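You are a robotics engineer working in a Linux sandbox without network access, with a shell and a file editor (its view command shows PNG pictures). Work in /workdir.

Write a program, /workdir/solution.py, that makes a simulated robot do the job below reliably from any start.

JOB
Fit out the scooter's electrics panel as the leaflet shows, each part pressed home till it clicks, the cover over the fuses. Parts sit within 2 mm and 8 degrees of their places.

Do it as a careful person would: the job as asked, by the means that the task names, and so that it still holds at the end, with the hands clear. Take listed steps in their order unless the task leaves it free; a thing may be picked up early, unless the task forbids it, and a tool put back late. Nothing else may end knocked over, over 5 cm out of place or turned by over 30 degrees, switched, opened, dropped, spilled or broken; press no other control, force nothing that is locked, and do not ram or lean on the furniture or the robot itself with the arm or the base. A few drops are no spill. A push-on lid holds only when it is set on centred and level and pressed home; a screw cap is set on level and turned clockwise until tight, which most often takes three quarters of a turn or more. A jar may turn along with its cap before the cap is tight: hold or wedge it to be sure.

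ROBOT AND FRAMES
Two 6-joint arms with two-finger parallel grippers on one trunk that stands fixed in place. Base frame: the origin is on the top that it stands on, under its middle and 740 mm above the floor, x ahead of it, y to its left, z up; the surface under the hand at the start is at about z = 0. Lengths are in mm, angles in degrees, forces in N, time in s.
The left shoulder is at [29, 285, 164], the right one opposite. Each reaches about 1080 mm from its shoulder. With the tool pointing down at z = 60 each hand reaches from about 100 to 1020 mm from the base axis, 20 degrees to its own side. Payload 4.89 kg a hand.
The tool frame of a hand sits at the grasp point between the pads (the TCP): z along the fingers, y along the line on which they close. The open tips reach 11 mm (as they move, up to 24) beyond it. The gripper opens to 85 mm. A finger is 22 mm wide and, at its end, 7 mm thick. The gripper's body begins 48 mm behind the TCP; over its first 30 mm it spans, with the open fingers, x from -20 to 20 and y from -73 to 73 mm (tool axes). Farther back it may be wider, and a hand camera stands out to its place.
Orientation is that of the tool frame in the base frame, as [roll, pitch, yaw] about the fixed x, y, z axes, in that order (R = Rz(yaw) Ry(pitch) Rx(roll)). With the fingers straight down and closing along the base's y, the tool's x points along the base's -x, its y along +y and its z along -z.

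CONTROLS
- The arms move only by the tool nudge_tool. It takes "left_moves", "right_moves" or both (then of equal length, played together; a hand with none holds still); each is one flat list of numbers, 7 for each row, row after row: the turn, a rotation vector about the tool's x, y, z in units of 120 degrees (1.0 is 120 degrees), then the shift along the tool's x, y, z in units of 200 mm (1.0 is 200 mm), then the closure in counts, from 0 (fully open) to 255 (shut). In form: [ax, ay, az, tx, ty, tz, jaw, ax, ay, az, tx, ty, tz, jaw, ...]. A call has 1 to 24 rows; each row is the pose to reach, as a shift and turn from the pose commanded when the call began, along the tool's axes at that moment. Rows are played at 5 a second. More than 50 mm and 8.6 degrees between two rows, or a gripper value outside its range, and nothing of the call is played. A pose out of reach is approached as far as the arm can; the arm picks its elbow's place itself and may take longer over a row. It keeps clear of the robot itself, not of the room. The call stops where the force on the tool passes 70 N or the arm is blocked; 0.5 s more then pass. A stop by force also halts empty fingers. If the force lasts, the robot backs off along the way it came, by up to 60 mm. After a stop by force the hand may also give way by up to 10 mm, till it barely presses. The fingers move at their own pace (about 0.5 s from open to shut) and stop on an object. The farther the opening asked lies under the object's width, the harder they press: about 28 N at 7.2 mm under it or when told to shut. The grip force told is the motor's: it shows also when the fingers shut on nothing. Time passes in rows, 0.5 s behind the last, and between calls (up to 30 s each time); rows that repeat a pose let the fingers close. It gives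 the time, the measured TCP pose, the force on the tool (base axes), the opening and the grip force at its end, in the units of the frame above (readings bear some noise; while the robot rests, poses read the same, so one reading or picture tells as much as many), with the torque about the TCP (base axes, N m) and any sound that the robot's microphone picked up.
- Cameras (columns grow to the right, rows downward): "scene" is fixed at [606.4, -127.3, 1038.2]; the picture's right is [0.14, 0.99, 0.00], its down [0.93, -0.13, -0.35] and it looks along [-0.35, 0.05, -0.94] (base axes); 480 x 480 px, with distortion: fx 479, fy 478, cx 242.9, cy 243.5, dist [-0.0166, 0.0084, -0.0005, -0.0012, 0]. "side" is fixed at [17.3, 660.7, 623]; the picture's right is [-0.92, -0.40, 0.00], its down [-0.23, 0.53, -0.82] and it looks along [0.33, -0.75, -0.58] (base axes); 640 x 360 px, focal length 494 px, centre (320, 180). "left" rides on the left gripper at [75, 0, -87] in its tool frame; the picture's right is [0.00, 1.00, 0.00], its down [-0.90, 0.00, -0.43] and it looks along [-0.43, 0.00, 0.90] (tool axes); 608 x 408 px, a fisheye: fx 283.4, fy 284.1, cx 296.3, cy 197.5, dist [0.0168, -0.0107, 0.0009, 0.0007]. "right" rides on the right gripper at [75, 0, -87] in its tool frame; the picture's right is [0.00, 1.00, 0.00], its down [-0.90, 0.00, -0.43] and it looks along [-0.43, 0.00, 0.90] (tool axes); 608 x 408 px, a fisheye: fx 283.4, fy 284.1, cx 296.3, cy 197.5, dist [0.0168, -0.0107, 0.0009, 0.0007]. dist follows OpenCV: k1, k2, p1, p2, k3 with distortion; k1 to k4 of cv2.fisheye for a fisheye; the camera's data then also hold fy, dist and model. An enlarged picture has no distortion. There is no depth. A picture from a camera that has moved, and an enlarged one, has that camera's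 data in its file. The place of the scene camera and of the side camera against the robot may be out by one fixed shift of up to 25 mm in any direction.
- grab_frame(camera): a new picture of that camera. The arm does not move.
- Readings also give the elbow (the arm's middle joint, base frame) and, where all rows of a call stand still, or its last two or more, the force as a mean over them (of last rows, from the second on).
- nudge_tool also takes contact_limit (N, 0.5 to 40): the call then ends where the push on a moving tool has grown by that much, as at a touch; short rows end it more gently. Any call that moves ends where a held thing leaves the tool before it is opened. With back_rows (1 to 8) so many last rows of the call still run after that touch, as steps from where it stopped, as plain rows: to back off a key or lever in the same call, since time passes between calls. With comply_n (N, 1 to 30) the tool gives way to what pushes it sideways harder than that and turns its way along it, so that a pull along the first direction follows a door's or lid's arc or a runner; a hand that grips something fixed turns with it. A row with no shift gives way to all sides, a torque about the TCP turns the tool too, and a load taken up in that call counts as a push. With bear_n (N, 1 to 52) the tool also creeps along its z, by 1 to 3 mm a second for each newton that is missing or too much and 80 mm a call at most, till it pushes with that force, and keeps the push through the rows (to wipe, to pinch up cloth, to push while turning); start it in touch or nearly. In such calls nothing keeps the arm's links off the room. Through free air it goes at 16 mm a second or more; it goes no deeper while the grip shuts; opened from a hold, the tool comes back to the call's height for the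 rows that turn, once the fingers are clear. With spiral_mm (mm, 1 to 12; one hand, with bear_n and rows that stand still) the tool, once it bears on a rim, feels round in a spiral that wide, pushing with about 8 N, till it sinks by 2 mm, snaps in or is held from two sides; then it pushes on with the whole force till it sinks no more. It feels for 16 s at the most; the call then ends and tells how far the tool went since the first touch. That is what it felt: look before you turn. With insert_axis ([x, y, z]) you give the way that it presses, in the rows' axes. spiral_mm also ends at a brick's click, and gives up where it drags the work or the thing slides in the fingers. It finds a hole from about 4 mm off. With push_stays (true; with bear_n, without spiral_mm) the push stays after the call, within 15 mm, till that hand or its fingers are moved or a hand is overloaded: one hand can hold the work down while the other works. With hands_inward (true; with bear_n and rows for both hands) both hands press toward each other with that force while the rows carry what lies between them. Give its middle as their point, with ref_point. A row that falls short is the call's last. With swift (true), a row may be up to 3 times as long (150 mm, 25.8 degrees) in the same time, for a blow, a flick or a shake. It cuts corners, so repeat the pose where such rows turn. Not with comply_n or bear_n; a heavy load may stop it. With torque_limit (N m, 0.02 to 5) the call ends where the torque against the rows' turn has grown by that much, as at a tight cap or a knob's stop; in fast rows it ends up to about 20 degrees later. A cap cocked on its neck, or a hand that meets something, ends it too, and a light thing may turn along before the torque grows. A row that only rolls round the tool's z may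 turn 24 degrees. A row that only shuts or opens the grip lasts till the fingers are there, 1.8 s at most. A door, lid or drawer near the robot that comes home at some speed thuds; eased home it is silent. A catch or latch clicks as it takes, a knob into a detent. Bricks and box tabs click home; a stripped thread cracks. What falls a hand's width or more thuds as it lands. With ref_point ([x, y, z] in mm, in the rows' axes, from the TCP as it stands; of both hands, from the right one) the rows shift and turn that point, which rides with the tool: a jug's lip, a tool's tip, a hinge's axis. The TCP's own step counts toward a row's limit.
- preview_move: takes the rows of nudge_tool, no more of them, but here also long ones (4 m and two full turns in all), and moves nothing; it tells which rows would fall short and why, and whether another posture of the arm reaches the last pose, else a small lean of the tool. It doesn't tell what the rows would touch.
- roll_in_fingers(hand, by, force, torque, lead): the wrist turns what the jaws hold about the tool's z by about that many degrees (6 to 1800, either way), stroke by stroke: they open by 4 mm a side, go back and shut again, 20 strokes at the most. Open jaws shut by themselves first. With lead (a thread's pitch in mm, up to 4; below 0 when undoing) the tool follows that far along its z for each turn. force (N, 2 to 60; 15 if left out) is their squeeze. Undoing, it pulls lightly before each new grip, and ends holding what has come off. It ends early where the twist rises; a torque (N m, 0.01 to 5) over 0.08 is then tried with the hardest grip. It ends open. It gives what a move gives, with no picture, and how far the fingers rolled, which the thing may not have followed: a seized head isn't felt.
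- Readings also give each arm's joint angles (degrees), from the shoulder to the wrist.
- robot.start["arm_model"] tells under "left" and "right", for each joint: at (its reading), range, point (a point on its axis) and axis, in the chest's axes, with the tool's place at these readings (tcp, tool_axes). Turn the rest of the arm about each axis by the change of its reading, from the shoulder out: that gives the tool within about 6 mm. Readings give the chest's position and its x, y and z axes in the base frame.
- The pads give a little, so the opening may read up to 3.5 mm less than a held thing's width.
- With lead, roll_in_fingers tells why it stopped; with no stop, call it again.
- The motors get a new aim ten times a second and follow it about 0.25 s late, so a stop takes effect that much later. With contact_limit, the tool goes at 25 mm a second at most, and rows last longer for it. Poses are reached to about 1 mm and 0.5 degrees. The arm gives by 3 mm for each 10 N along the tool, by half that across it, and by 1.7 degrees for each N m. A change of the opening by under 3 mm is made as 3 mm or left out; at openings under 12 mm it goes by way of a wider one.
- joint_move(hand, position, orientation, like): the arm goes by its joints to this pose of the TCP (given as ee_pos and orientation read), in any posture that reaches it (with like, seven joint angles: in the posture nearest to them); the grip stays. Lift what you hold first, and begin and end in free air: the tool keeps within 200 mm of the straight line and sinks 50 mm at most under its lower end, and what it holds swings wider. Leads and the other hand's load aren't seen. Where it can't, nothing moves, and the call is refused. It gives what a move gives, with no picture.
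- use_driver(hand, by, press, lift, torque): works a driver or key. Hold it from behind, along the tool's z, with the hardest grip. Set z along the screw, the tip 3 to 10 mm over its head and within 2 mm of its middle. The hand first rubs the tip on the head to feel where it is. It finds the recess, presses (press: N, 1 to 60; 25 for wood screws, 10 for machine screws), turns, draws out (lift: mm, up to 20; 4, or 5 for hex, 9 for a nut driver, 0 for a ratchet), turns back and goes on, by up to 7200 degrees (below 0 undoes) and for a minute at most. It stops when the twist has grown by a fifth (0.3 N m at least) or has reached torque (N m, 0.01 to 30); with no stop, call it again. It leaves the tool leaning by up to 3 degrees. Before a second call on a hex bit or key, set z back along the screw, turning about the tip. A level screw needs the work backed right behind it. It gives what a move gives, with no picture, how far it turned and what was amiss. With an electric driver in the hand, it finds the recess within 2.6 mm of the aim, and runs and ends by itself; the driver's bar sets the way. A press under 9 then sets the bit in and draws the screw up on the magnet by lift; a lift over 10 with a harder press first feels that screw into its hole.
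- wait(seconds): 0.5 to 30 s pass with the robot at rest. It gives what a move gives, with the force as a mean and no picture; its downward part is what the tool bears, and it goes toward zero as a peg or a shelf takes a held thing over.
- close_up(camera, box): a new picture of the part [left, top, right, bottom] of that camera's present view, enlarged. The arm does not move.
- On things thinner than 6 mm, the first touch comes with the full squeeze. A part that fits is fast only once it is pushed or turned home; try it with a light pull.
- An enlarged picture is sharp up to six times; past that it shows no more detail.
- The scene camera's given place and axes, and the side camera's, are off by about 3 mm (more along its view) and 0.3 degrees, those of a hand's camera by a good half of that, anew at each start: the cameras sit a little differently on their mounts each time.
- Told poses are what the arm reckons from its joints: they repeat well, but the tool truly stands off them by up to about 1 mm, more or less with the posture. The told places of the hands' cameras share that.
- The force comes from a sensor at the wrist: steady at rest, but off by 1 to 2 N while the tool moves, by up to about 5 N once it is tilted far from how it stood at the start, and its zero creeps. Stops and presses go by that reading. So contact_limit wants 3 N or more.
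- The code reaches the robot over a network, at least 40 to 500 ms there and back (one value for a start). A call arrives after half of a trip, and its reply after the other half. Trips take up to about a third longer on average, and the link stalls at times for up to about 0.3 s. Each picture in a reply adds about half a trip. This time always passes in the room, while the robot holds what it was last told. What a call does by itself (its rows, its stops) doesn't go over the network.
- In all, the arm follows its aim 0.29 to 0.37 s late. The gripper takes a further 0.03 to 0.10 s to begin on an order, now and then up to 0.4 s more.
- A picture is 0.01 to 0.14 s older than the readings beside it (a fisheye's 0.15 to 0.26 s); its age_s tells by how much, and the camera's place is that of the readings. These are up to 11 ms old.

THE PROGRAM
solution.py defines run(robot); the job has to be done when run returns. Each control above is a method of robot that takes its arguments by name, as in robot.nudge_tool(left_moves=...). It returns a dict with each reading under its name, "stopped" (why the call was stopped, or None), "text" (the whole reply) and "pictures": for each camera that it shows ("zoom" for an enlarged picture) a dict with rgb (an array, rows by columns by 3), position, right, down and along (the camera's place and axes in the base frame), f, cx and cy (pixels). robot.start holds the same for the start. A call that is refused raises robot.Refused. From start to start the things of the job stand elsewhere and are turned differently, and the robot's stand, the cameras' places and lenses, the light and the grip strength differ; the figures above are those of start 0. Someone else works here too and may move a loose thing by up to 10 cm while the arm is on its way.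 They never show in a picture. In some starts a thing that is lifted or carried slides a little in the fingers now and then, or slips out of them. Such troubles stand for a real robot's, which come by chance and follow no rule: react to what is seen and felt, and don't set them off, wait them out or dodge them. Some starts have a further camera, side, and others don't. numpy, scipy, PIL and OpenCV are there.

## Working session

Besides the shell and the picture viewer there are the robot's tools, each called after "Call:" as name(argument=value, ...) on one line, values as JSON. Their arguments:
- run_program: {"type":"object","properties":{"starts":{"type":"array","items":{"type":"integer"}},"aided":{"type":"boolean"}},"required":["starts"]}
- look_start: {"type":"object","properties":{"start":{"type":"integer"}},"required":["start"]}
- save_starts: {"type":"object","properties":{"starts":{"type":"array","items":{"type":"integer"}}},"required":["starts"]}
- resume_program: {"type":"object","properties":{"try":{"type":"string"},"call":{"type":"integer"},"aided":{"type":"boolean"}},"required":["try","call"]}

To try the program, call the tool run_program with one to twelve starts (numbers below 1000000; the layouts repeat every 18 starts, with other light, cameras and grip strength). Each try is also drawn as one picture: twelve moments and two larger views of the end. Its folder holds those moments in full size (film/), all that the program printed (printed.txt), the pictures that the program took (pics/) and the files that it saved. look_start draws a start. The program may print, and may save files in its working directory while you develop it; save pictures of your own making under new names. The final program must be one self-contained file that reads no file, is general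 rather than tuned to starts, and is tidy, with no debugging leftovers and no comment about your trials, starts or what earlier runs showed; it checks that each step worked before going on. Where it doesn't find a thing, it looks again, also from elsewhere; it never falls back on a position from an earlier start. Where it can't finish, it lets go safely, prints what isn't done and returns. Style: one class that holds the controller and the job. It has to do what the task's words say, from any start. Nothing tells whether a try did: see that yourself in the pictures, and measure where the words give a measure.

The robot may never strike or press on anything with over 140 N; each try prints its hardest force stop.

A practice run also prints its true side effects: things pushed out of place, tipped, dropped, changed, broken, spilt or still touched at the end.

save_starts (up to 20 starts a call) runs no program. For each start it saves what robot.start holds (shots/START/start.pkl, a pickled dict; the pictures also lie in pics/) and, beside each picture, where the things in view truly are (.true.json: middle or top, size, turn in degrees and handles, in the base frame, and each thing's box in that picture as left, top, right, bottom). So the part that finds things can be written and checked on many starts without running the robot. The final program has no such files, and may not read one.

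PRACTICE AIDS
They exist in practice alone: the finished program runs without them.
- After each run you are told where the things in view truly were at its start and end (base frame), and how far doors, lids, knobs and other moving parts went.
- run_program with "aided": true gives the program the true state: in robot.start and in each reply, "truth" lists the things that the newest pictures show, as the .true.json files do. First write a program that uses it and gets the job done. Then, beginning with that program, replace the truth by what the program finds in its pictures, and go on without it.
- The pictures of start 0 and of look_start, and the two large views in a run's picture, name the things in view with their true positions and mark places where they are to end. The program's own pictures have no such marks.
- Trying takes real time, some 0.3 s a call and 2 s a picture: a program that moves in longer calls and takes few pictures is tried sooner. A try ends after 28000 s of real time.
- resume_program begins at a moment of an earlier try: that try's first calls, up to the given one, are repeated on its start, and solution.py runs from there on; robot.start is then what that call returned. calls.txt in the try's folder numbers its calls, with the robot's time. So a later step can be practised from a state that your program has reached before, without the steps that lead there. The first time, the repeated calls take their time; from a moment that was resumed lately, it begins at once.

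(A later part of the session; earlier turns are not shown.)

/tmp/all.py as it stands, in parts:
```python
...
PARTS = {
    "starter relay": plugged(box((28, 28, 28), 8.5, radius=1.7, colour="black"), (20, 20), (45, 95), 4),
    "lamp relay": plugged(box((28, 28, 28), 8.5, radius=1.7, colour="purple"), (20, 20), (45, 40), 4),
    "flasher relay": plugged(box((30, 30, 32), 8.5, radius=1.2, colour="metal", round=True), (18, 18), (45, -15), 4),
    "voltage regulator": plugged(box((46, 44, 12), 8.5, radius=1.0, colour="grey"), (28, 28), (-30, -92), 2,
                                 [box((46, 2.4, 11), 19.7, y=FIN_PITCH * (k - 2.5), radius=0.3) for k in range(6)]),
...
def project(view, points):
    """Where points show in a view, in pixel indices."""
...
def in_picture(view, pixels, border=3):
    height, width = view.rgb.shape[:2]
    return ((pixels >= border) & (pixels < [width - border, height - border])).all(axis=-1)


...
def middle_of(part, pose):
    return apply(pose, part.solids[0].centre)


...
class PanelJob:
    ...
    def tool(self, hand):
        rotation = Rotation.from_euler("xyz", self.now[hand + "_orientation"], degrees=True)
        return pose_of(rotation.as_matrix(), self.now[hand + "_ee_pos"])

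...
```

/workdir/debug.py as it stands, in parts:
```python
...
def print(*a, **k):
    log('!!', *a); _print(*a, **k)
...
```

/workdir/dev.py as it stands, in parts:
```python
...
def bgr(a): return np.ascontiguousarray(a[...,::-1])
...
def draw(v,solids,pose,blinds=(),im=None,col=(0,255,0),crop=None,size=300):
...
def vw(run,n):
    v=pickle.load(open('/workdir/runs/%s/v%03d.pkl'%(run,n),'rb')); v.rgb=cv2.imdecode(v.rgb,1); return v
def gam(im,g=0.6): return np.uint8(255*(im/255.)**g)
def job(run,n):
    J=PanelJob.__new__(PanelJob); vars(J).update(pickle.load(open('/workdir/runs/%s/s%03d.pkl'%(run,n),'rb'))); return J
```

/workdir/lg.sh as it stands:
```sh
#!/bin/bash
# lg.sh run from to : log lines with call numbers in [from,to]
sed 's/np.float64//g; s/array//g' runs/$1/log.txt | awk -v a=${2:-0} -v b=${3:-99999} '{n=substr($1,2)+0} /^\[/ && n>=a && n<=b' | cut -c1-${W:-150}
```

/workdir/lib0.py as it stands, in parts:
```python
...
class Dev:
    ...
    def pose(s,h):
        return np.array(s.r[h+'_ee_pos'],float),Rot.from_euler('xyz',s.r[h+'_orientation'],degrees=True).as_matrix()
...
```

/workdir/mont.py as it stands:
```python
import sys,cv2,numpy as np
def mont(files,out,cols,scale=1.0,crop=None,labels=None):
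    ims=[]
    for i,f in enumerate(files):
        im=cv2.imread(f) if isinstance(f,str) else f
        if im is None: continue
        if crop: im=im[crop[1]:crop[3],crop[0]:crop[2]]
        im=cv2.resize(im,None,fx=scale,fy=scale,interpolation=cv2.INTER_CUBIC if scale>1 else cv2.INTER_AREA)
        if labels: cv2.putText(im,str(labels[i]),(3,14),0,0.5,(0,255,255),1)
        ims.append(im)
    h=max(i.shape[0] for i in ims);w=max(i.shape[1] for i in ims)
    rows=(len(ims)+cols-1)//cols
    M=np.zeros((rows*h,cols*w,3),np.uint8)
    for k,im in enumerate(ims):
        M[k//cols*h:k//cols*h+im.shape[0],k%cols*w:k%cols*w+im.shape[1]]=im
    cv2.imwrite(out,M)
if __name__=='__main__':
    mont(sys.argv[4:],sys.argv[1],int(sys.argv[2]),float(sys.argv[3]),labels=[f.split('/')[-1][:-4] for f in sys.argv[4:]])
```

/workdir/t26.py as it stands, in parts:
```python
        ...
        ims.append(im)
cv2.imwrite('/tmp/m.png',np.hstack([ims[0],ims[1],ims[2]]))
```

```bash
cd /workdir && W=190 ./lg.sh 019_start208 70 2000 | grep -v "^\[[0-9]* [0-9]*\]      " | head -220
```

```text
[72 134] hold [0.69 0.59 0.93] [0.02 -1.35 -0.02] score 0.91 share 0.50 tilt 60 camera top
[73 134] panel off [0.62 0.88 -0.74] 0.26
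[76 140] press to [389.53 69.92 56.81] F [2.7 -2.3 -2.6]
[77 141]  [389.9 70.5 62.] F [4.2 -0.6 0.5] op 28.1
[78 143]  [389.8 70.4 60.] F [3.4 -1.7 7.2] op 28.1
[79 144]  [389.6 70.4 58.4] F [0.5 -0.6 11.3] op 28.1
[80 146]  reply None ['heard: snap']
[80 146]  [389.8 70.4 54.9] F [4.5 -5. 11.1] op 28.1
[81 147]  [389.9 70.3 55.] F [3.8 -1.9 2.4] op 28.1
[81 147] PRESSED lamp relay True
[84 150] SEAT lamp relay True score 0.82 share 1.00 off [0.79 -0.24 -1.6]
[88 162] identify True [185. -82.] 26 [('flasher relay', 0.85), ('diode pack', 0.48)] (([174.4, -59.4, 15.]), -0.0, 1.0)
[88 162] inspected flasher relay [1.24 86.83]
[88 162] PLAN flasher relay ('right', 'direct', 'tilt', 30, 'camera', 'low', 'w', 30.0, 'slack', 13, 1.0) 0.5s
[90 169] track [173.82 -59.49 14.92] moved [0.59 1.01] score 0.61 edges 0.51 up [-0.01 1. 0.]
[96 179] shut 30.0 27.8 F [-0.2 -0.4 -2.3]
[98 180] hold [-0.05 0.02 -0.11] [-0.89 0.64 0.48] score 0.90 share 0.57 tilt 30 camera low
[99 187] DROP flasher relay [ 5. -79. 80.]
[100 189] !! flasher relay: dropped on purpose
[100 189] FIND flasher relay
[110 210] PINPOINT flasher relay asked [409. 39. 50.] at [413.1 22.1 42.] panel [53. -7. 42.] up [0.45 0.31 0.84] score 0.11 edges 0.25 share 0.94 ('TRUE', [217.0, -16.0, 15.0], 90) 4s
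[113 216] identify True [206. -24.] 20 [('flasher relay', 0.77), ('diode pack', 0.47)] (([196.7, -18.6, 15.7]), -0.0, 1.0)
[115 222] identify True [221. -16.] 26 [('flasher relay', 0.78), ('diode pack', 0.52)] (([196.4, -18.8, 15.]), 0.0, 1.0)
[115 222] inspected flasher relay [0.79 4.14]
[115 222] PLAN flasher relay ('right', 'direct', 'tilt', 30, 'camera', 'low', 'w', 30.0, 'slack', 13, 1.0) 0.7s
[119 238] track [196.54 -18.11 14.92] moved [0.68 4.68] score 0.69 edges 0.62 up [0.06 1. 0.]
[125 247] shut 30.0 28.1 F [0. 0.3 -1.6]
[127 249] hold [0.31 0.52 -0.34] [-1.73 1.05 1.] score 0.90 share 0.57 tilt 30 camera low
[131 266] hold [-0.35 -0.25 -0.3] [-0.01 0. -0.02] score 0.89 share 0.57 tilt 59 camera top
[132 266] panel off [-0.11 0.23 -0.52] 0.05
[135 272] press to [404.56 -5.31 60.53] F [-0.4 -0.4 -4.3]
[136 274]  [404.5 -4.9 66.6] F [-2. -0.3 -1.7] op 30.0
[137 276]  [404.4 -5. 64.5] F [-1.7 -0.6 5.5] op 30.0
[138 277]  [404.3 -5.3 63.2] F [-1.9 -0.7 9.8] op 30.0
[139 279]  reply None ['heard: snap']
[139 279]  [404.4 -5.3 59.9] F [-1.7 -0.6 9.2] op 30.0
[140 280]  [404.4 -5.2 60.1] F [-1. 0.4 1.2] op 30.0
[140 280] PRESSED flasher relay True
[143 284] SEAT flasher relay True score 0.81 share 1.00 off [0.18 -0.67 -0.96]
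[145 287] identify True [490. -203.] 33 [('voltage regulator', 0.76), ('diode pack', 0.48)] (([489.4, -203.7, -0.]), 1.0, 1.0)
[145 287] inspected voltage regulator [0.35 0.05]
[145 287] PLAN voltage regulator ('right', 'direct', 'tilt', 0, 'camera', 'low', 'w', 46.0, 'slack', 13, 0.0) 0.7s
[147 295] track [489.67 -203.2 -0.] moved [0.53 0.04] score 0.88 edges 0.76 up [0. -0. 1.]
[153 305] shut 45.9 27.4 F [-0.1 0.4 -0.3]
[155 306] hold [-0.64 -0.03 0.94] [0.12 0.16 0.03] score 0.87 share 0.84 tilt 0 camera low
[156 312] DROP voltage regulator [-28. -69. 60.]
[157 314] !! voltage regulator: dropped on purpose
[157 314] FIND voltage regulator
[166 329] PINPOINT voltage regulator asked [333. -22. 35.] at [332. -31.1 45.2] panel [-28. -60. 45.] up [0.01 0.26 0.96] score 0.57 edges 0.57 share 1.00 ('TRUE', [332.0, -30.0, 44.0], 15) 
[166 329] PLAN voltage regulator ('right', 'direct', 'tilt', 15, 'camera', 'top', 'w', 46.0, 'slack', 13, 0.0) 0.7s
[169 354] track [331.61 -35.08 30.39] moved [0.3 0.01] score 0.60 edges -1.00 up [0.01 0.26 0.96]
[175 363] shut 45.9 27.7 F [0. 1.4 0.8]
[177 365] hold [-1.51 0.06 1.51] [0.13 -0.54 0.04] score 0.76 share 0.80 tilt 15 camera top
[180 374] hold [-0.47 0.24 0.11] [0.13 -0.33 -0.02] score 0.87 share 0.78 tilt 1 camera top
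[181 374] panel off [-0.3 0.47 -0.46] 0.05
[184 380] press to [329.83 -60.16 58.01] F [-0.3 0.7 -1.1]
[185 381]  [329.7 -60.8 63.5] F [-0.6 0.7 -0.6] op 45.9
[186 383]  [329.6 -60.7 59.2] F [-0.2 0.9 -0.6] op 45.9
[187 385]  [329.8 -60.4 58.4] F [-0.8 0.4 5.2] op 45.9
[188 386]  [329.9 -60.1 58.2] F [-0.3 -1.6 12.9] op 45.9
[189 388]  reply None ['heard: snap']
[189 388]  [329.9 -60.8 57.1] F [-1.9 -3.4 18.9] op 45.9
[190 389]  [329.9 -60.8 57.1] F [2.2 2.8 4.5] op 45.9
[190 389] PRESSED voltage regulator True
[193 393] SEAT voltage regulator True score 0.84 share 1.00 off [0.06 -0.1 -1.2]
[195 395] identify True [491. -96.] 38 [('ignition unit', 0.81)] (([491.1, -96. , -0.]), 1.0, 1.0)
[195 395] inspected ignition unit [0.38 0.33]
[195 395] PLAN ignition unit ('right', 'direct', 'tilt', 0, 'camera', 'top', 'w', 40.0, 'slack', 13, 0.0) 0.6s
[197 400] track [491.38 -95.52 -0.] moved [0.54 0.03] score 0.81 edges 0.68 up [0. 0. 1.]
[203 409] shut 39.9 27.9 F [-0.5 0.9 0.2]
[205 410] hold [-0.39 0.29 0.66] [-0.04 -0.1 -0.02] score 0.96 share 0.77 tilt 0 camera top
[208 418] hold [0.28 -0.12 -0.12] [-0.06 0.18 0.04] score 0.81 share 0.77 tilt 0 camera top
[209 418] panel off [-0.43 0.51 -0.13] -0.02
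[212 423] press to [405.08 -55.04 58.22] F [-0.2 0.3 -1.5]
[213 425]  [405.7 -54.5 63.4] F [-0.9 0.4 -0.3] op 39.9
[214 427]  [405.5 -54.3 59.] F [-0.4 1. -1.1] op 39.9
[215 428]  [405.5 -54.2 58.5] F [-1.5 0.3 4.5] op 39.9
[216 430]  [405.3 -54.1 58.1] F [-3.4 -1. 12.5] op 39.9
[217 432]  [405.2 -54.1 58.] F [-1.8 0.6 19.3] op 39.9
[218 433]  reply None ['heard: snap']
[218 433]  [405. -54. 57.1] F [-3.2 -0.2 24.5] op 39.9
[219 435]  [405. -54. 57.1] F [0.8 2.1 8.9] op 39.9
[219 435] PRESSED ignition unit True
[222 438] SEAT ignition unit True score 0.89 share 1.00 off [0.45 -0.71 -0.99]
[225 446] identify True [127. 248.] 21 [('diode pack', 0.92), ('fuse cover', 0.13)] (([120.2, 231.3, 8.]), 0.0, 1.0)
[225 446] inspected diode pack [0.89 0.26]
[225 446] PLAN diode pack ('left', 'relay', 'tilt', 30, 'camera', 'low', 'w', 22.0, 'slack', 13, 5.2) 2.9s
[227 454] track [120.87 231.7 8.] moved [0.77 0.13] score 0.72 edges 0.69 up [-1. 0. -0.]
[231 462] shut 22.1 27.7 F [0.3 -1.1 1.6]
[233 463] hold [-0.01 0.37 0.78] [0.02 1.18 -0.01] score 0.72 share 0.68 tilt 30 camera low
[236 476] hold [-1.35 -0.42 0.3] [-0. 0.05 -0.02] score 0.87 share 0.68 tilt 31 camera low
[238 480]  reply stopped in row 12 (left hand): the force on the tool changed by as much as was asked; the commanded pose now lies on the row's line, as far along as the tool got []
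[240 484] laid diode pack [216.02 234.25 8.]
[242 486] identify True [200. 225.] 21 [('diode pack', 0.93), ('fuse cover', 0.03)] (([217.3, 235.5, 8.]), -0.0, 1.0)
[242 486] inspected diode pack [1.83 0.41]
[242 486] PLAN diode pack ('left', 'direct', 'tilt', 60, 'camera', 'top', 'w', 22.0, 'slack', 13, 1.9) 0.2s
[244 491] track [218.49 235.85 8.] moved [1.2 0.03] score 0.90 edges 0.81 up [-1. 0. -0.]
[250 501] shut 22.1 28.0 F [2.9 -2. -0.6]
[252 502] hold [-0.31 0.44 1.53] [-0. -0.01 0.] score 0.79 share 0.59 tilt 60 camera top
[254 509] hold [-1.41 0.18 -0.15] [-0.01 0.71 0.01] score 0.94 share 0.59 tilt 30 camera low
[255 509] panel off [-1.67 0.41 -0.65] 0.06
[258 514] press to [341.11 -4.49 59.93] F [-1.2 1.7 0.9]
[259 516]  [340.4 -4.7 65.6] F [-1.6 1.3 3.9] op 22.1
[260 517]  [340.7 -4.6 63.9] F [-2.5 2.5 11.3] op 22.1
[261 519]  reply None ['heard: snap']
[261 519]  [340.6 -4.7 60.6] F [-2.9 2.3 11.] op 22.1
[262 520]  [340.5 -4.6 60.6] F [-1.7 1.4 4.8] op 22.1
[262 520] PRESSED diode pack True
[265 524] SEAT diode pack True score 0.78 share 0.78 off [1.53 -0.18 -0.64]
[265 524] PLAN green fuse ('left', 'relay', 'tilt', 0, 'camera', 'top', 'w', 19.1, 'slack', 13, 4.9) 6.5s
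[267 534] track [239.91 17.15 2.6] moved [0.7 0.25] score 0.92 edges 0.85 up [-0. 1. -0.]
[273 543] shut 18.8 28.4 F [0.5 0.8 0.1]
[275 544] hold [0.16 0.64 0.14] [-0.01 0.1 0.03] score 0.86 share 0.76 tilt 0 camera low
[277 556] hold [-0.51 -1.11 -0.3] [-0.01 0.14 0.] score 0.83 share 0.76 tilt 0 camera top
[279 560]  reply stopped in row 11 (left hand): the force on the tool changed by as much as was asked; the commanded pose now lies on the row's line, as far along as the tool got []
[281 563] laid green fuse [200. 113. 2.6]
[281 563] PLAN green fuse ('left', 'direct', 'tilt', 60, 'camera', 'top', 'w', 19.1, 'slack', 13, 2.6) 0.7s
[283 567] track [199.47 114.31 2.6] moved [1.41 0.07] score 0.95 edges 0.89 up [-0. 1. 0.]
[289 577] shut 18.8 27.3 F [1.2 -1.1 1.1]
[291 578] hold [0.52 -0.2 0.38] [-0.02 -0.04 0.03] score 0.89 share 0.72 tilt 60 camera top
[292 584] DROP green fuse [-47. 11. 60.]
[293 585] !! green fuse: dropped on purpose
[293 585] FIND green fuse
[303 604] PINPOINT green fuse asked [294. 1. 27.] at [291.8 -0.3 27.3] panel [-68. -30. 27.] up [0. 1. 0.] score 0.82 edges 0.65 share 1.00 ('TRUE', [292.0, 0.0, 27.0], 90) 4s
[303 604] PLAN green fuse ('left', 'relay', 'tilt', 0, 'camera', 'low', 'w', 19.1, 'slack', 13, 7.6) 6.9s
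[306 622] track [281.54 -3.17 27.31] moved [0.96 0.03] score 0.88 edges -1.00 up [0. 1. 0.]
[312 632] shut 18.8 27.9 F [0.8 0.5 0.1]
[314 633] hold [0.64 -0.47 0.5] [0.01 0.13 -0.02] score 0.87 share 0.76 tilt 0 camera low
[316 643] hold [-0.87 0.02 -0.53] [0.01 0.17 -0.] score 0.83 share 0.76 tilt 0 camera low
[318 648]  reply stopped in row 11 (left hand): the force on the tool changed by as much as was asked; the commanded pose now lies on the row's line, as far along as the tool got []
[320 651] laid green fuse [200. 88. 2.6]
[320 651] PLAN green fuse ('left', 'direct', 'tilt', 60, 'camera', 'top', 'w', 19.1, 'slack', 13, 2.6) 0.6s
[322 654] track [199.86 87.75 2.6] moved [0.28 0.03] score 0.95 edges 0.91 up [-0. 1. 0.]
[328 664] shut 18.8 27.7 F [0.9 -0.7 0.8]
[330 666] hold [0.17 -0.89 0.12] [0.02 -0.02 -0.01] score 0.90 share 0.71 tilt 60 camera top
[332 673] hold [0.07 0.24 0.06] [-0. -0.03 -0.] score 0.90 share 0.71 tilt 61 camera top
[334 677]  reply stopped in row 12 (left hand): the force on the tool changed by as much as was asked; the commanded pose now lies on the row's line, as far along as the tool got []
[336 680] laid green fuse [200. 63. 2.6]
[336 680] PLAN green fuse ('right', 'direct', 'tilt', 60, 'camera', 'top', 'w', 19.1, 'slack', 13, 2.9) 0.6s
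[340 692] track [201.07 61.66 2.6] moved [1.71 0.53] score 0.94 edges 0.89 up [-0. 1. 0.]
[346 701] shut 18.8 28.0 F [-0.4 -0.3 -4.3]
[348 703] hold [0.48 0.74 0.35] [-0.03 -0.04 0.03] score 0.87 share 0.71 tilt 60 camera top
[350 709] hold [-0.15 -0.26 -0.1] [-0.01 -0.04 0.02] score 0.90 share 0.71 tilt 30 camera low
[351 709] panel off [0.56 -0.27 -0.29] -0.03
[352 712] press to [324.8 47.18 58.29] F [0.9 1. 1.2]
[353 714]  [324.5 47.5 64.9] F [0.1 0.9 5.9] op 18.8
[354 715]  [324.6 47.8 62.3] F [0.2 -0.2 11.7] op 18.8
[355 717]  reply None ['heard: snap']
[355 717]  [324.7 47.6 58.4] F [0.5 3.4 8.6] op 18.8
[356 718]  [324.7 47.6 58.4] F [0.9 1.5 4.3] op 18.8
[356 718] PRESSED green fuse True
[359 721] SEAT green fuse True score 0.90 share 0.82 off [0.48 -0.18 -0.76]
[359 721] PLAN yellow fuse ('right', 'direct', 'tilt', 60, 'camera', 'top', 'w', 19.1, 'slack', 13, 3.9) 0.5s
[362 729] track [213.11 -266.4 2.6] moved [0.39 0.58] score 0.96 edges 0.91 up [0. 1. 0.]
[368 739] shut 18.8 27.4 F [1.7 1.8 -0.8]
[370 740] hold [0.18 0.06 0.13] [-0.01 -0.04 0.02] score 0.87 share 0.70 tilt 60 camera top
[373 748] hold [-0.71 0.38 -0.52] [-0.01 0.03 0.01] score 0.91 share 0.72 tilt 30 camera low
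[374 748] panel off [0.27 0.03 -0.16] -0.03
[375 751] press to [324.76 73.54 57.86] F [1. 1.4 0.3]
[376 753]  [324.8 73.6 64.5] F [0.5 0.7 4.] op 18.8
[377 754]  [324.8 73.8 62.2] F [-0.5 -0.1 9.5] op 18.8
[378 756]  [324.6 73.8 59.2] F [2.5 1.2 10.5] op 18.8
[379 758]  [324.7 73.8 59.2] F [-1.4 -0.9 19.9] op 18.8
[380 759]  [324.7 73.9 59.1] F [0.5 -2.7 25.7] op 18.8
[381 761]  [324.6 73.9 59.1] F [-0.1 -1.7 33.3] op 18.8
[382 763]  [324.6 73.9 59.1] F [-0.5 -0.7 41.4] op 18.8
[383 764]  [324.5 73.5 59.2] F [3.7 6.6 10.5] op 18.8
[383 764] PRESSED yellow fuse False
[386 766] hold [0.49 0.33 0.3] [-0.02 0.18 0.02] score 0.77 share 0.71 tilt 30 camera low
[387 766] panel off [0.44 -0.12 -0.17] -0.04
[390 772] press to [324.61 74.24 58.28] F [0.9 1.4 0.6]
[391 773]  [325.2 74.4 63.2] F [0.7 0.6 0.4] op 18.8
[392 775]  [325. 74.3 60.1] F [1. 0.6 3.4] op 18.8
[393 777]  [324.9 73.8 59.4] F [-0.3 -1.6 11.8] op 18.8
[394 778]  [324.8 73.9 59.3] F [-1.1 -2.6 18.] op 18.8
[395 780]  [324.8 73.9 59.3] F [1.2 -2.2 25.4] op 18.8
[396 782]  [324.8 73.9 59.3] F [0.8 -1.4 33.] op 18.8
[397 783]  [324.8 73.9 59.3] F [-3.8 -3.3 41.9] op 18.8
[398 785]  [324.7 73.5 59.4] F [4.2 7.7 9.1] op 18.8
[398 785] PRESSED yellow fuse False
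[401 787] hold [0.59 0.31 0.39] [-0.01 0.11 0.] score 0.70 share 0.71 tilt 30 camera low
[402 787] panel off [0.64 -0.1 -0.11] -0.04
[405 793] press to [324.49 71.88 58.94] F [0.8 1.3 0.7]
[406 794]  [324.5 71.3 65.1] F [1.3 -0.1 3.5] op 18.8
[407 796]  [324.6 71.5 62.2] F [-1. -0.3 10.5] op 18.8
[408 798]  reply None ['heard: snap']
[408 798]  [324.8 71.8 58.3] F [0.2 2.6 6.2] op 18.8
[409 799]  [324.7 71.7 58.4] F [3.7 3.6 2.8] op 18.8
[409 799] PRESSED yellow fuse True
[412 802] SEAT yellow fuse True score 0.84 share 0.82 off [0.11 -1.37 -0.46]
[412 802] PLAN blue fuse ('right', 'relay', 'tilt', 0, 'camera', 'top', 'w', 19.1, 'slack', 13, 4.7) 6.0s
[414 814] track [387.46 -224.14 2.6] moved [0.48 0.09] score 0.97 edges 0.94 up [-0. 1. 0.]
[420 823] shut 18.8 27.7 F [0. 1. -0.3]
[422 825] hold [0.3 -0.37 0.2] [0.01 0.04 -0.] score 0.90 share 0.71 tilt 0 camera low
[424 834] hold [0.14 0.51 0.1] [0.01 0.09 -0.02] score 0.88 share 0.71 tilt 0 camera low
[426 839]  reply stopped in row 12 (right hand): the force on the tool changed by as much as was asked; the commanded pose now lies on the row's line, as far along as the tool got []
[428 842] laid blue fuse [400. -212. 2.6]
[428 842] PLAN blue fuse ('right', 'direct', 'tilt', 60, 'camera', 'top', 'w', 19.1, 'slack', 13, 2.6) 0.7s
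[431 851] track [400.43 -212.19 2.6] moved [0.47 0.09] score 0.97 edges 0.93 up [-0. 1. 0.]
[436 859] shut 18.8 27.7 F [-0.5 0. -3.3]
[438 860] hold [0.15 0.31 0.11] [-0.02 -0.05 0.03] score 0.88 share 0.72 tilt 60 camera top
[440 868] DROP blue fuse [ 43. -102. 80.]
[441 870] !! blue fuse: dropped on purpose
[441 870] FIND blue fuse
[444 872] identify True [414. -188.] 10 [('blue fuse', 0.96)] (([426.2, -184.2, 2.6]), 0.0, 1.0)
[444 872] PLAN blue fuse ('right', 'relay', 'tilt', 0, 'camera', 'top', 'w', 19.1, 'slack', 13, 6.7) 5.8s
[446 882] track [426.3 -183.34 2.6] moved [0.9 0.15] score 0.97 edges 0.95 up [0. 1. 0.]
[452 892] shut 19.1 28.1 F [0.2 0.6 -0.9]
[454 894] hold [-0.34 -0.2 -0.23] [-0.01 0.06 0.02] score 0.88 share 0.71 tilt 0 camera low
[456 902] hold [0.58 0.14 0.41] [-0. 0.09 0.] score 0.86 share 0.67 tilt 0 camera low
[458 907]  reply stopped in row 12 (right hand): the force on the tool changed by as much as was asked; the commanded pose now lies on the row's line, as far along as the tool got []
[460 910] laid blue fuse [450. -187. 2.6]
[460 910] PLAN blue fuse ('right', 'direct', 'tilt', 60, 'camera', 'top', 'w', 19.1, 'slack', 13, 2.6) 0.6s
[463 919] track [450.4 -186.82 2.6] moved [0.44 0.02] score 0.96 edges 0.93 up [-0. 1. 0.]
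[469 928] shut 18.8 27.8 F [-0.1 0.2 -3.]
[471 930] hold [-0.1 0.4 -0.07] [-0.01 -0.03 0.01] score 0.89 share 0.72 tilt 60 camera top
[474 939] hold [-0.07 0.24 -0.06] [-0.01 0. 0.01] score 0.93 share 0.71 tilt 30 camera low
[475 939] panel off [0.29 0.13 -0.17] -0.01
[476 942] press to [324.77 96.39 57.83] F [1. 2. 0.9]
[477 944]  [324.9 97. 64.2] F [0.1 1.3 6.] op 18.8
```

```bash
cd /workdir && W=170 ./lg.sh 019_start208 477 2000 | grep -v "^\[[0-9]* [0-9]*\]  \[" | grep -v "hold \|panel off\|shut \|reply None" | head -120; ls runs/019_start208/film
```

```text
[480 948] PRESSED blue fuse True
[483 952] SEAT blue fuse True score 0.92 share 0.82 off [0.11 -0.31 -0.38]
[483 952] PLAN red fuse ('right', 'relay', 'tilt', 0, 'camera', 'low', 'w', 19.1, 'slack', 13, 4.7) 5.7s
[486 965] track [232.89 -113.2 2.6] moved [0.7 0.09] score 0.95 edges 0.91 up [-0. 1. -0.]
[496 985]  reply stopped in row 11 (right hand): the force on the tool changed by as much as was asked; the commanded pose now lies on the row's line, as far along as the
[498 988] laid red fuse [200. -113. 2.6]
[498 988] PLAN red fuse ('right', 'direct', 'tilt', 60, 'camera', 'top', 'w', 19.1, 'slack', 13, 2.6) 0.6s
[500 992] track [200.48 -113.32 2.6] moved [0.58 0.38] score 0.97 edges 0.93 up [-0. 1. 0.]
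[510 1012] DROP red fuse [-45. 52. 60.]
[511 1013] !! red fuse: dropped on purpose
[511 1013] FIND red fuse
[520 1031] PINPOINT red fuse asked [335. 88. 27.] at [330.7 89.4 34.2] panel [-30. 60. 34.] up [1. 0. 0.] score 0.91 edges 0.84 share 0.99 ('TRUE', [331.0, 90.0, 34.0], 9
[520 1031] PLAN red fuse None 1.2s
[520 1031] DRAG red fuse [321.04 90.4 34.24]
[520 1031] drag plan ('left', 'tilt', 0, 'way', ([32.84, -8.8 , 0.]))
[525 1060]  reply stopped in row 13 (left hand): the force on the tool changed by as much as was asked; the commanded pose now lies on the row's line, as far along as the
[527 1062]  reply stopped in row 4 (left hand): the force on the tool changed by as much as was asked; the commanded pose now lies on the row's line, as far along as the 
[528 1064] FIND red fuse
[536 1078] PINPOINT red fuse asked [337. 90. 27.] at [334.3 88.5 34.4] panel [-26. 59. 34.] up [1. 0. 0.] score 0.86 edges 0.73 share 1.00 ('TRUE', [334.0, 89.0, 34.0], 9
[536 1078] PLAN red fuse ('left', 'direct', 'tilt', 30, 'camera', 'top', 'w', 5.2, 'slack', 13, 6.9) 1.2s
[538 1084] track [323.61 89.34 34.35] moved [1.14 0.46] score 0.95 edges -1.00 up [1. 0. 0.]
[553 1108] press to [306.78 100.91 59.98] F [3.4 -1.2 -1.3]
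[557 1114] PRESSED red fuse True
[560 1118] SEAT red fuse True score 0.90 share 0.90 off [-0.35 0.25 0.19]
[560 1118] PLAN orange fuse ('right', 'relay', 'tilt', 30, 'camera', 'low', 'w', 19.1, 'slack', 13, 5.3) 5.3s
[564 1136] track [146.83 -222.15 2.6] moved [0.57 0.44] score 0.96 edges 0.97 up [0. 1. 0.]
[576 1158]  reply stopped in row 11 (right hand): the force on the tool changed by as much as was asked; the commanded pose now lies on the row's line, as far along as th
[578 1161] laid orange fuse [211.26 -231.5 2.6]
[578 1161] PLAN orange fuse ('right', 'direct', 'tilt', 60, 'camera', 'top', 'w', 19.1, 'slack', 13, 1.8) 0.4s
[580 1167] track [212.13 -232.81 2.6] moved [1.58 0.32] score 0.96 edges 0.93 up [-0. 1. 0.]
[594 1194] press to [324.9 144.71 57.59] F [0.2 1.9 0.9]
[598 1200] PRESSED orange fuse True
[601 1204] SEAT orange fuse True score 0.91 share 0.82 off [-0.18 -0.36 -0.67]
[604 1212] identify True [333. 303.] 68 [('fuse cover', 0.88)] (([339.1, 316.6, -0.]), 1.0, 1.0)
[604 1212] inspected fuse cover [14.31 0.05]
[604 1212] PLAN fuse cover ('left', 'direct', 'tilt', 0, 'camera', 'low', 'w', 33.0, 'slack', 13, 0.2) 0.1s
[606 1218] track [339.85 316.85 -0.] moved [0.78 0.1] score 0.93 edges 0.62 up [-0. -0. 1.]
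[620 1238] press to [324.56 76.45 51.47] F [1.8 1.2 0.8]
[626 1248] PRESSED fuse cover True
[629 1251] SEAT fuse cover True score 0.66 share 1.00 off [0.32 -0.06 -1.56]
[630 1255] END cpu 210
00_0s.png
01_40s.png
02_84s.png
03_139s.png
04_201s.png
05_295s.png
06_416s.png
07_569s.png
08_739s.png
09_916s.png
10_1073s.png
11_1255s.png
```

```bash
cd /workdir && export OMP_NUM_THREADS=1 && cat > t36.py <<'EOF'
from dev import *
import os,re
run=sys.argv[1]; name=sys.argv[2]; lo=int(sys.argv[3])
ss=sorted(int(f[-7:-4]) for f in glob.glob(f'runs/{run}/s[0-9][0-9][0-9].pkl'))
J=job(run,ss[-1]); pose=J.panel@J.fitted[name]; part=PARTS[name]
ims=[]
for f in sorted(glob.glob(f'runs/{run}/v*.pkl')):
    n=int(re.findall(r'v(\d+).pkl',f)[0])
    if n<lo: continue
    v=vw(run,n)
    if not in_picture(v,project(v,middle_of(part,pose))[None],10)[0]: continue
    if (middle_of(part,pose)-v.pose[:3,3])@v.pose[:3,2]<20: continue
    im=draw(v,part.solids,pose,crop=45,size=200); cv2.putText(im,str(n),(3,15),0,0.5,(0,255,255),1); ims.append(im)
print(len(ims)); ims=ims[:32]
while len(ims)%8: ims.append(ims[0]*0)
cv2.imwrite('/tmp/m.png',np.vstack([np.hstack(ims[i:i+8]) for i in range(0,len(ims),8)]))
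EOF
python t36.py 019_start208 "lamp relay" 80
```

```text
26
```

View /tmp/m.png

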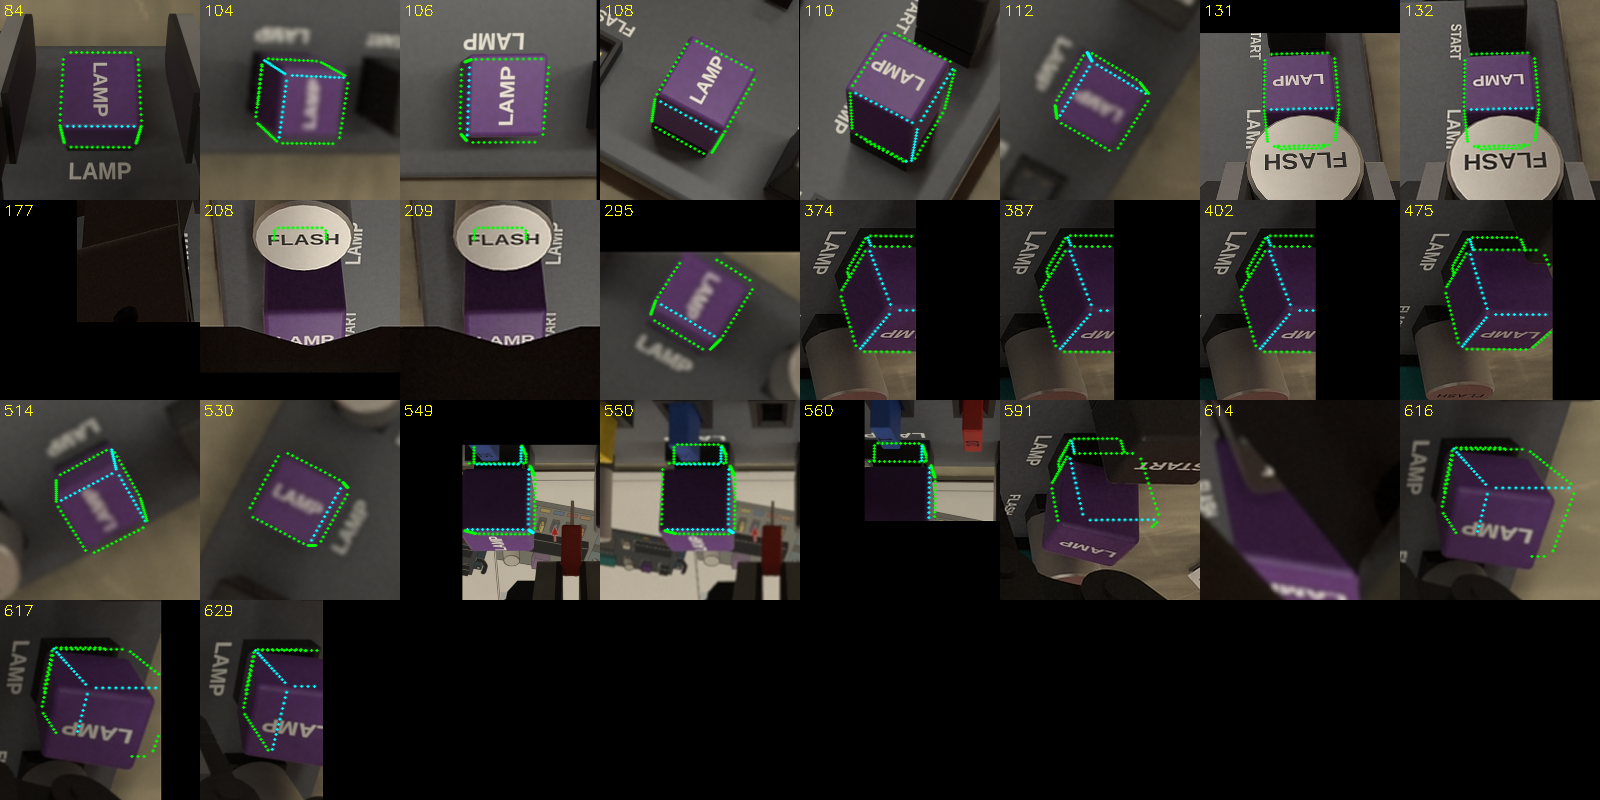

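```bash
cd /workdir && W=220 ./lg.sh 019_start208 519 562; sed -n 1,3p runs/019_start208/calls.txt | cut -c1-300; awk 'NR>=535 && NR<=562' runs/019_start208/calls.txt | cut -c1-200
```

```text
[520 1031] PINPOINT red fuse asked [335. 88. 27.] at [330.7 89.4 34.2] panel [-30. 60. 34.] up [1. 0. 0.] score 0.91 edges 0.84 share 0.99 ('TRUE', [331.0, 90.0, 34.0], 90) 3s
[520 1031] PLAN red fuse None 1.2s
[520 1031] DRAG red fuse [321.04 90.4 34.24]
[520 1031] drag plan ('left', 'tilt', 0, 'way', ([32.84, -8.8 , 0.]))
[521 1051]  [334.5 94. 113.3] F [1.3 0.6 0.4] op 0.0
[522 1054]  [332.9 94.1 76.9] F [1.5 1. 1.2] op 0.0
[523 1055]  [335.2 93.8 77.2] F [1.2 0.8 1.5] op 0.0
[524 1056]  [334. 94. 76.] F [1.6 0.9 1.3] op 0.0
[525 1060]  reply stopped in row 13 (left hand): the force on the tool changed by as much as was asked; the commanded pose now lies on the row's line, as far along as the tool got []
[525 1060]  [333.5 94. 66.8] F [2.3 1.3 2.4] op 0.0
[526 1061]  [333.7 93.8 66.6] F [-0.1 2. 9.] op 0.0
[527 1062]  reply stopped in row 4 (left hand): the force on the tool changed by as much as was asked; the commanded pose now lies on the row's line, as far along as the tool got []
[527 1062]  [335.2 93.2 66.7] F [1. 0.5 1.7] op 0.0
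[528 1064]  [335.2 92.9 111.7] F [0.5 1.7 0.5] op 0.0
[528 1064] FIND red fuse
[536 1078] PINPOINT red fuse asked [337. 90. 27.] at [334.3 88.5 34.4] panel [-26. 59. 34.] up [1. 0. 0.] score 0.86 edges 0.73 share 1.00 ('TRUE', [334.0, 89.0, 34.0], 90) 3s
[536 1078] PLAN red fuse ('left', 'direct', 'tilt', 30, 'camera', 'top', 'w', 5.2, 'slack', 13, 6.9) 1.2s
[537 1084]  reply None ['heard: pop']
[538 1084] track [323.61 89.34 34.35] moved [1.14 0.46] score 0.95 edges -1.00 up [1. 0. 0.]
[544 1094] shut 5.3 25.6 F [-0.2 2.6 1.3]
[546 1095] hold [0.11 -0.37 0.08] [-0.05 0.02 0.03] score 0.86 share 0.90 tilt 30 camera top
[549 1103] hold [-0.92 0.55 -0.49] [-0.06 0.01 0.04] score 0.84 share 0.88 tilt 60 camera low
[550 1103] panel off [0.77 0.47 -0.21] -0.02
[553 1108] press to [306.78 100.91 59.98] F [3.4 -1.2 -1.3]
[554 1110]  [305. 100.8 68.3] F [-2.1 -0.1 7.7] op 5.3
[555 1112]  [304.7 100.9 63.9] F [0.8 -0.1 10.1] op 5.3
[556 1113]  reply None ['heard: snap']
[556 1113]  [304.7 101. 60.4] F [4.8 -0.2 5.5] op 5.3
[557 1114]  [304.9 101. 60.4] F [1.8 -0.5 2.2] op 5.3
[557 1114] PRESSED red fuse True
[560 1118] SEAT red fuse True score 0.90 share 0.90 off [-0.35 0.25 0.19]
[560 1118] PLAN orange fuse ('right', 'relay', 'tilt', 30, 'camera', 'low', 'w', 19.1, 'slack', 13, 5.3) 5.3s
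1 1.4 s nudge_tool
2 2.7 s nudge_tool
3 5.2 s nudge_tool
535 1077.9 s nudge_tool
536 1078.1 s close_up
537 1084.2 s nudge_tool
538 1084.4 s close_up
539 1085.9 s nudge_tool
540 1088.3 s nudge_tool
541 1089.6 s nudge_tool
542 1090.8 s nudge_tool
543 1092.1 s nudge_tool
544 1093.8 s nudge_tool
545 1095.2 s nudge_tool
546 1095.4 s close_up
547 1101.5 s nudge_tool
548 1103.0 s nudge_tool
549 1103.2 s close_up
550 1103.5 s close_up
551 1105.8 s nudge_tool
552 1107.0 s nudge_tool
553 1108.3 s nudge_tool
554 1109.9 s nudge_tool
555 1111.6 s nudge_tool
556 1113.2 s nudge_tool
557 1114.5 s nudge_tool
558 1116.6 s nudge_tool
559 1118.0 s nudge_tool
560 1118.2 s close_up
561 1128.6 s nudge_tool
562 1133.7 s nudge_tool
```

```bash
cd /workdir && export OMP_NUM_THREADS=1 && cat > t37.py <<'EOF'
from dev import *
run=sys.argv[1]; ims=[]
for n in map(int,sys.argv[2:]):
    v=vw(run,n); im=gam(bgr(v.rgb),0.7); im=cv2.resize(im,(500,int(500*im.shape[0]/im.shape[1]))); o=np.zeros((500,500,3),np.uint8); o[:im.shape[0]]=im[:500]; cv2.putText(o,str(n),(3,15),0,0.5,(0,255,255),1); ims.append(o)
    print(n,v.hand,v.tool[:3,3],v.tool[:3,2],v.tool[:3,0],v.opening)
while len(ims)%3: ims.append(ims[0]*0)
cv2.imwrite('/tmp/m.png',np.vstack([np.hstack(ims[i:i+3]) for i in range(0,len(ims),3)]))
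EOF
ls runs/019_start208/v5[2-6]*; python t37.py 019_start208 536 538 546 549 550 560
```

```text
runs/019_start208/v520.pkl
runs/019_start208/v530.pkl
runs/019_start208/v532.pkl
runs/019_start208/v534.pkl
runs/019_start208/v536.pkl
runs/019_start208/v538.pkl
runs/019_start208/v546.pkl
runs/019_start208/v549.pkl
runs/019_start208/v550.pkl
runs/019_start208/v560.pkl
runs/019_start208/v564.pkl
536 left [432.3  90.2  82.4] [-0.58 -0.   -0.82] [-0.82 -0.    0.58] 84.5
538 left [361.5  85.1  98.1] [-0.5   0.07 -0.87] [-0.86  0.11  0.5 ] 18.5
546 left [359.6  85.6  98.5] [-0.49  0.06 -0.87] [-0.86  0.1   0.5 ] 5.3
549 left [306.3 101.   93.2] [ 0.87 -0.   -0.5 ] [-0.5   0.   -0.87] 5.3
550 left [306.3 101.   93.2] [ 0.87 -0.   -0.5 ] [-0.5   0.   -0.87] 5.3
560 left [304.9 100.9 104.4] [ 0.87 -0.   -0.5 ] [-0.5  -0.01 -0.87] 18.8
```

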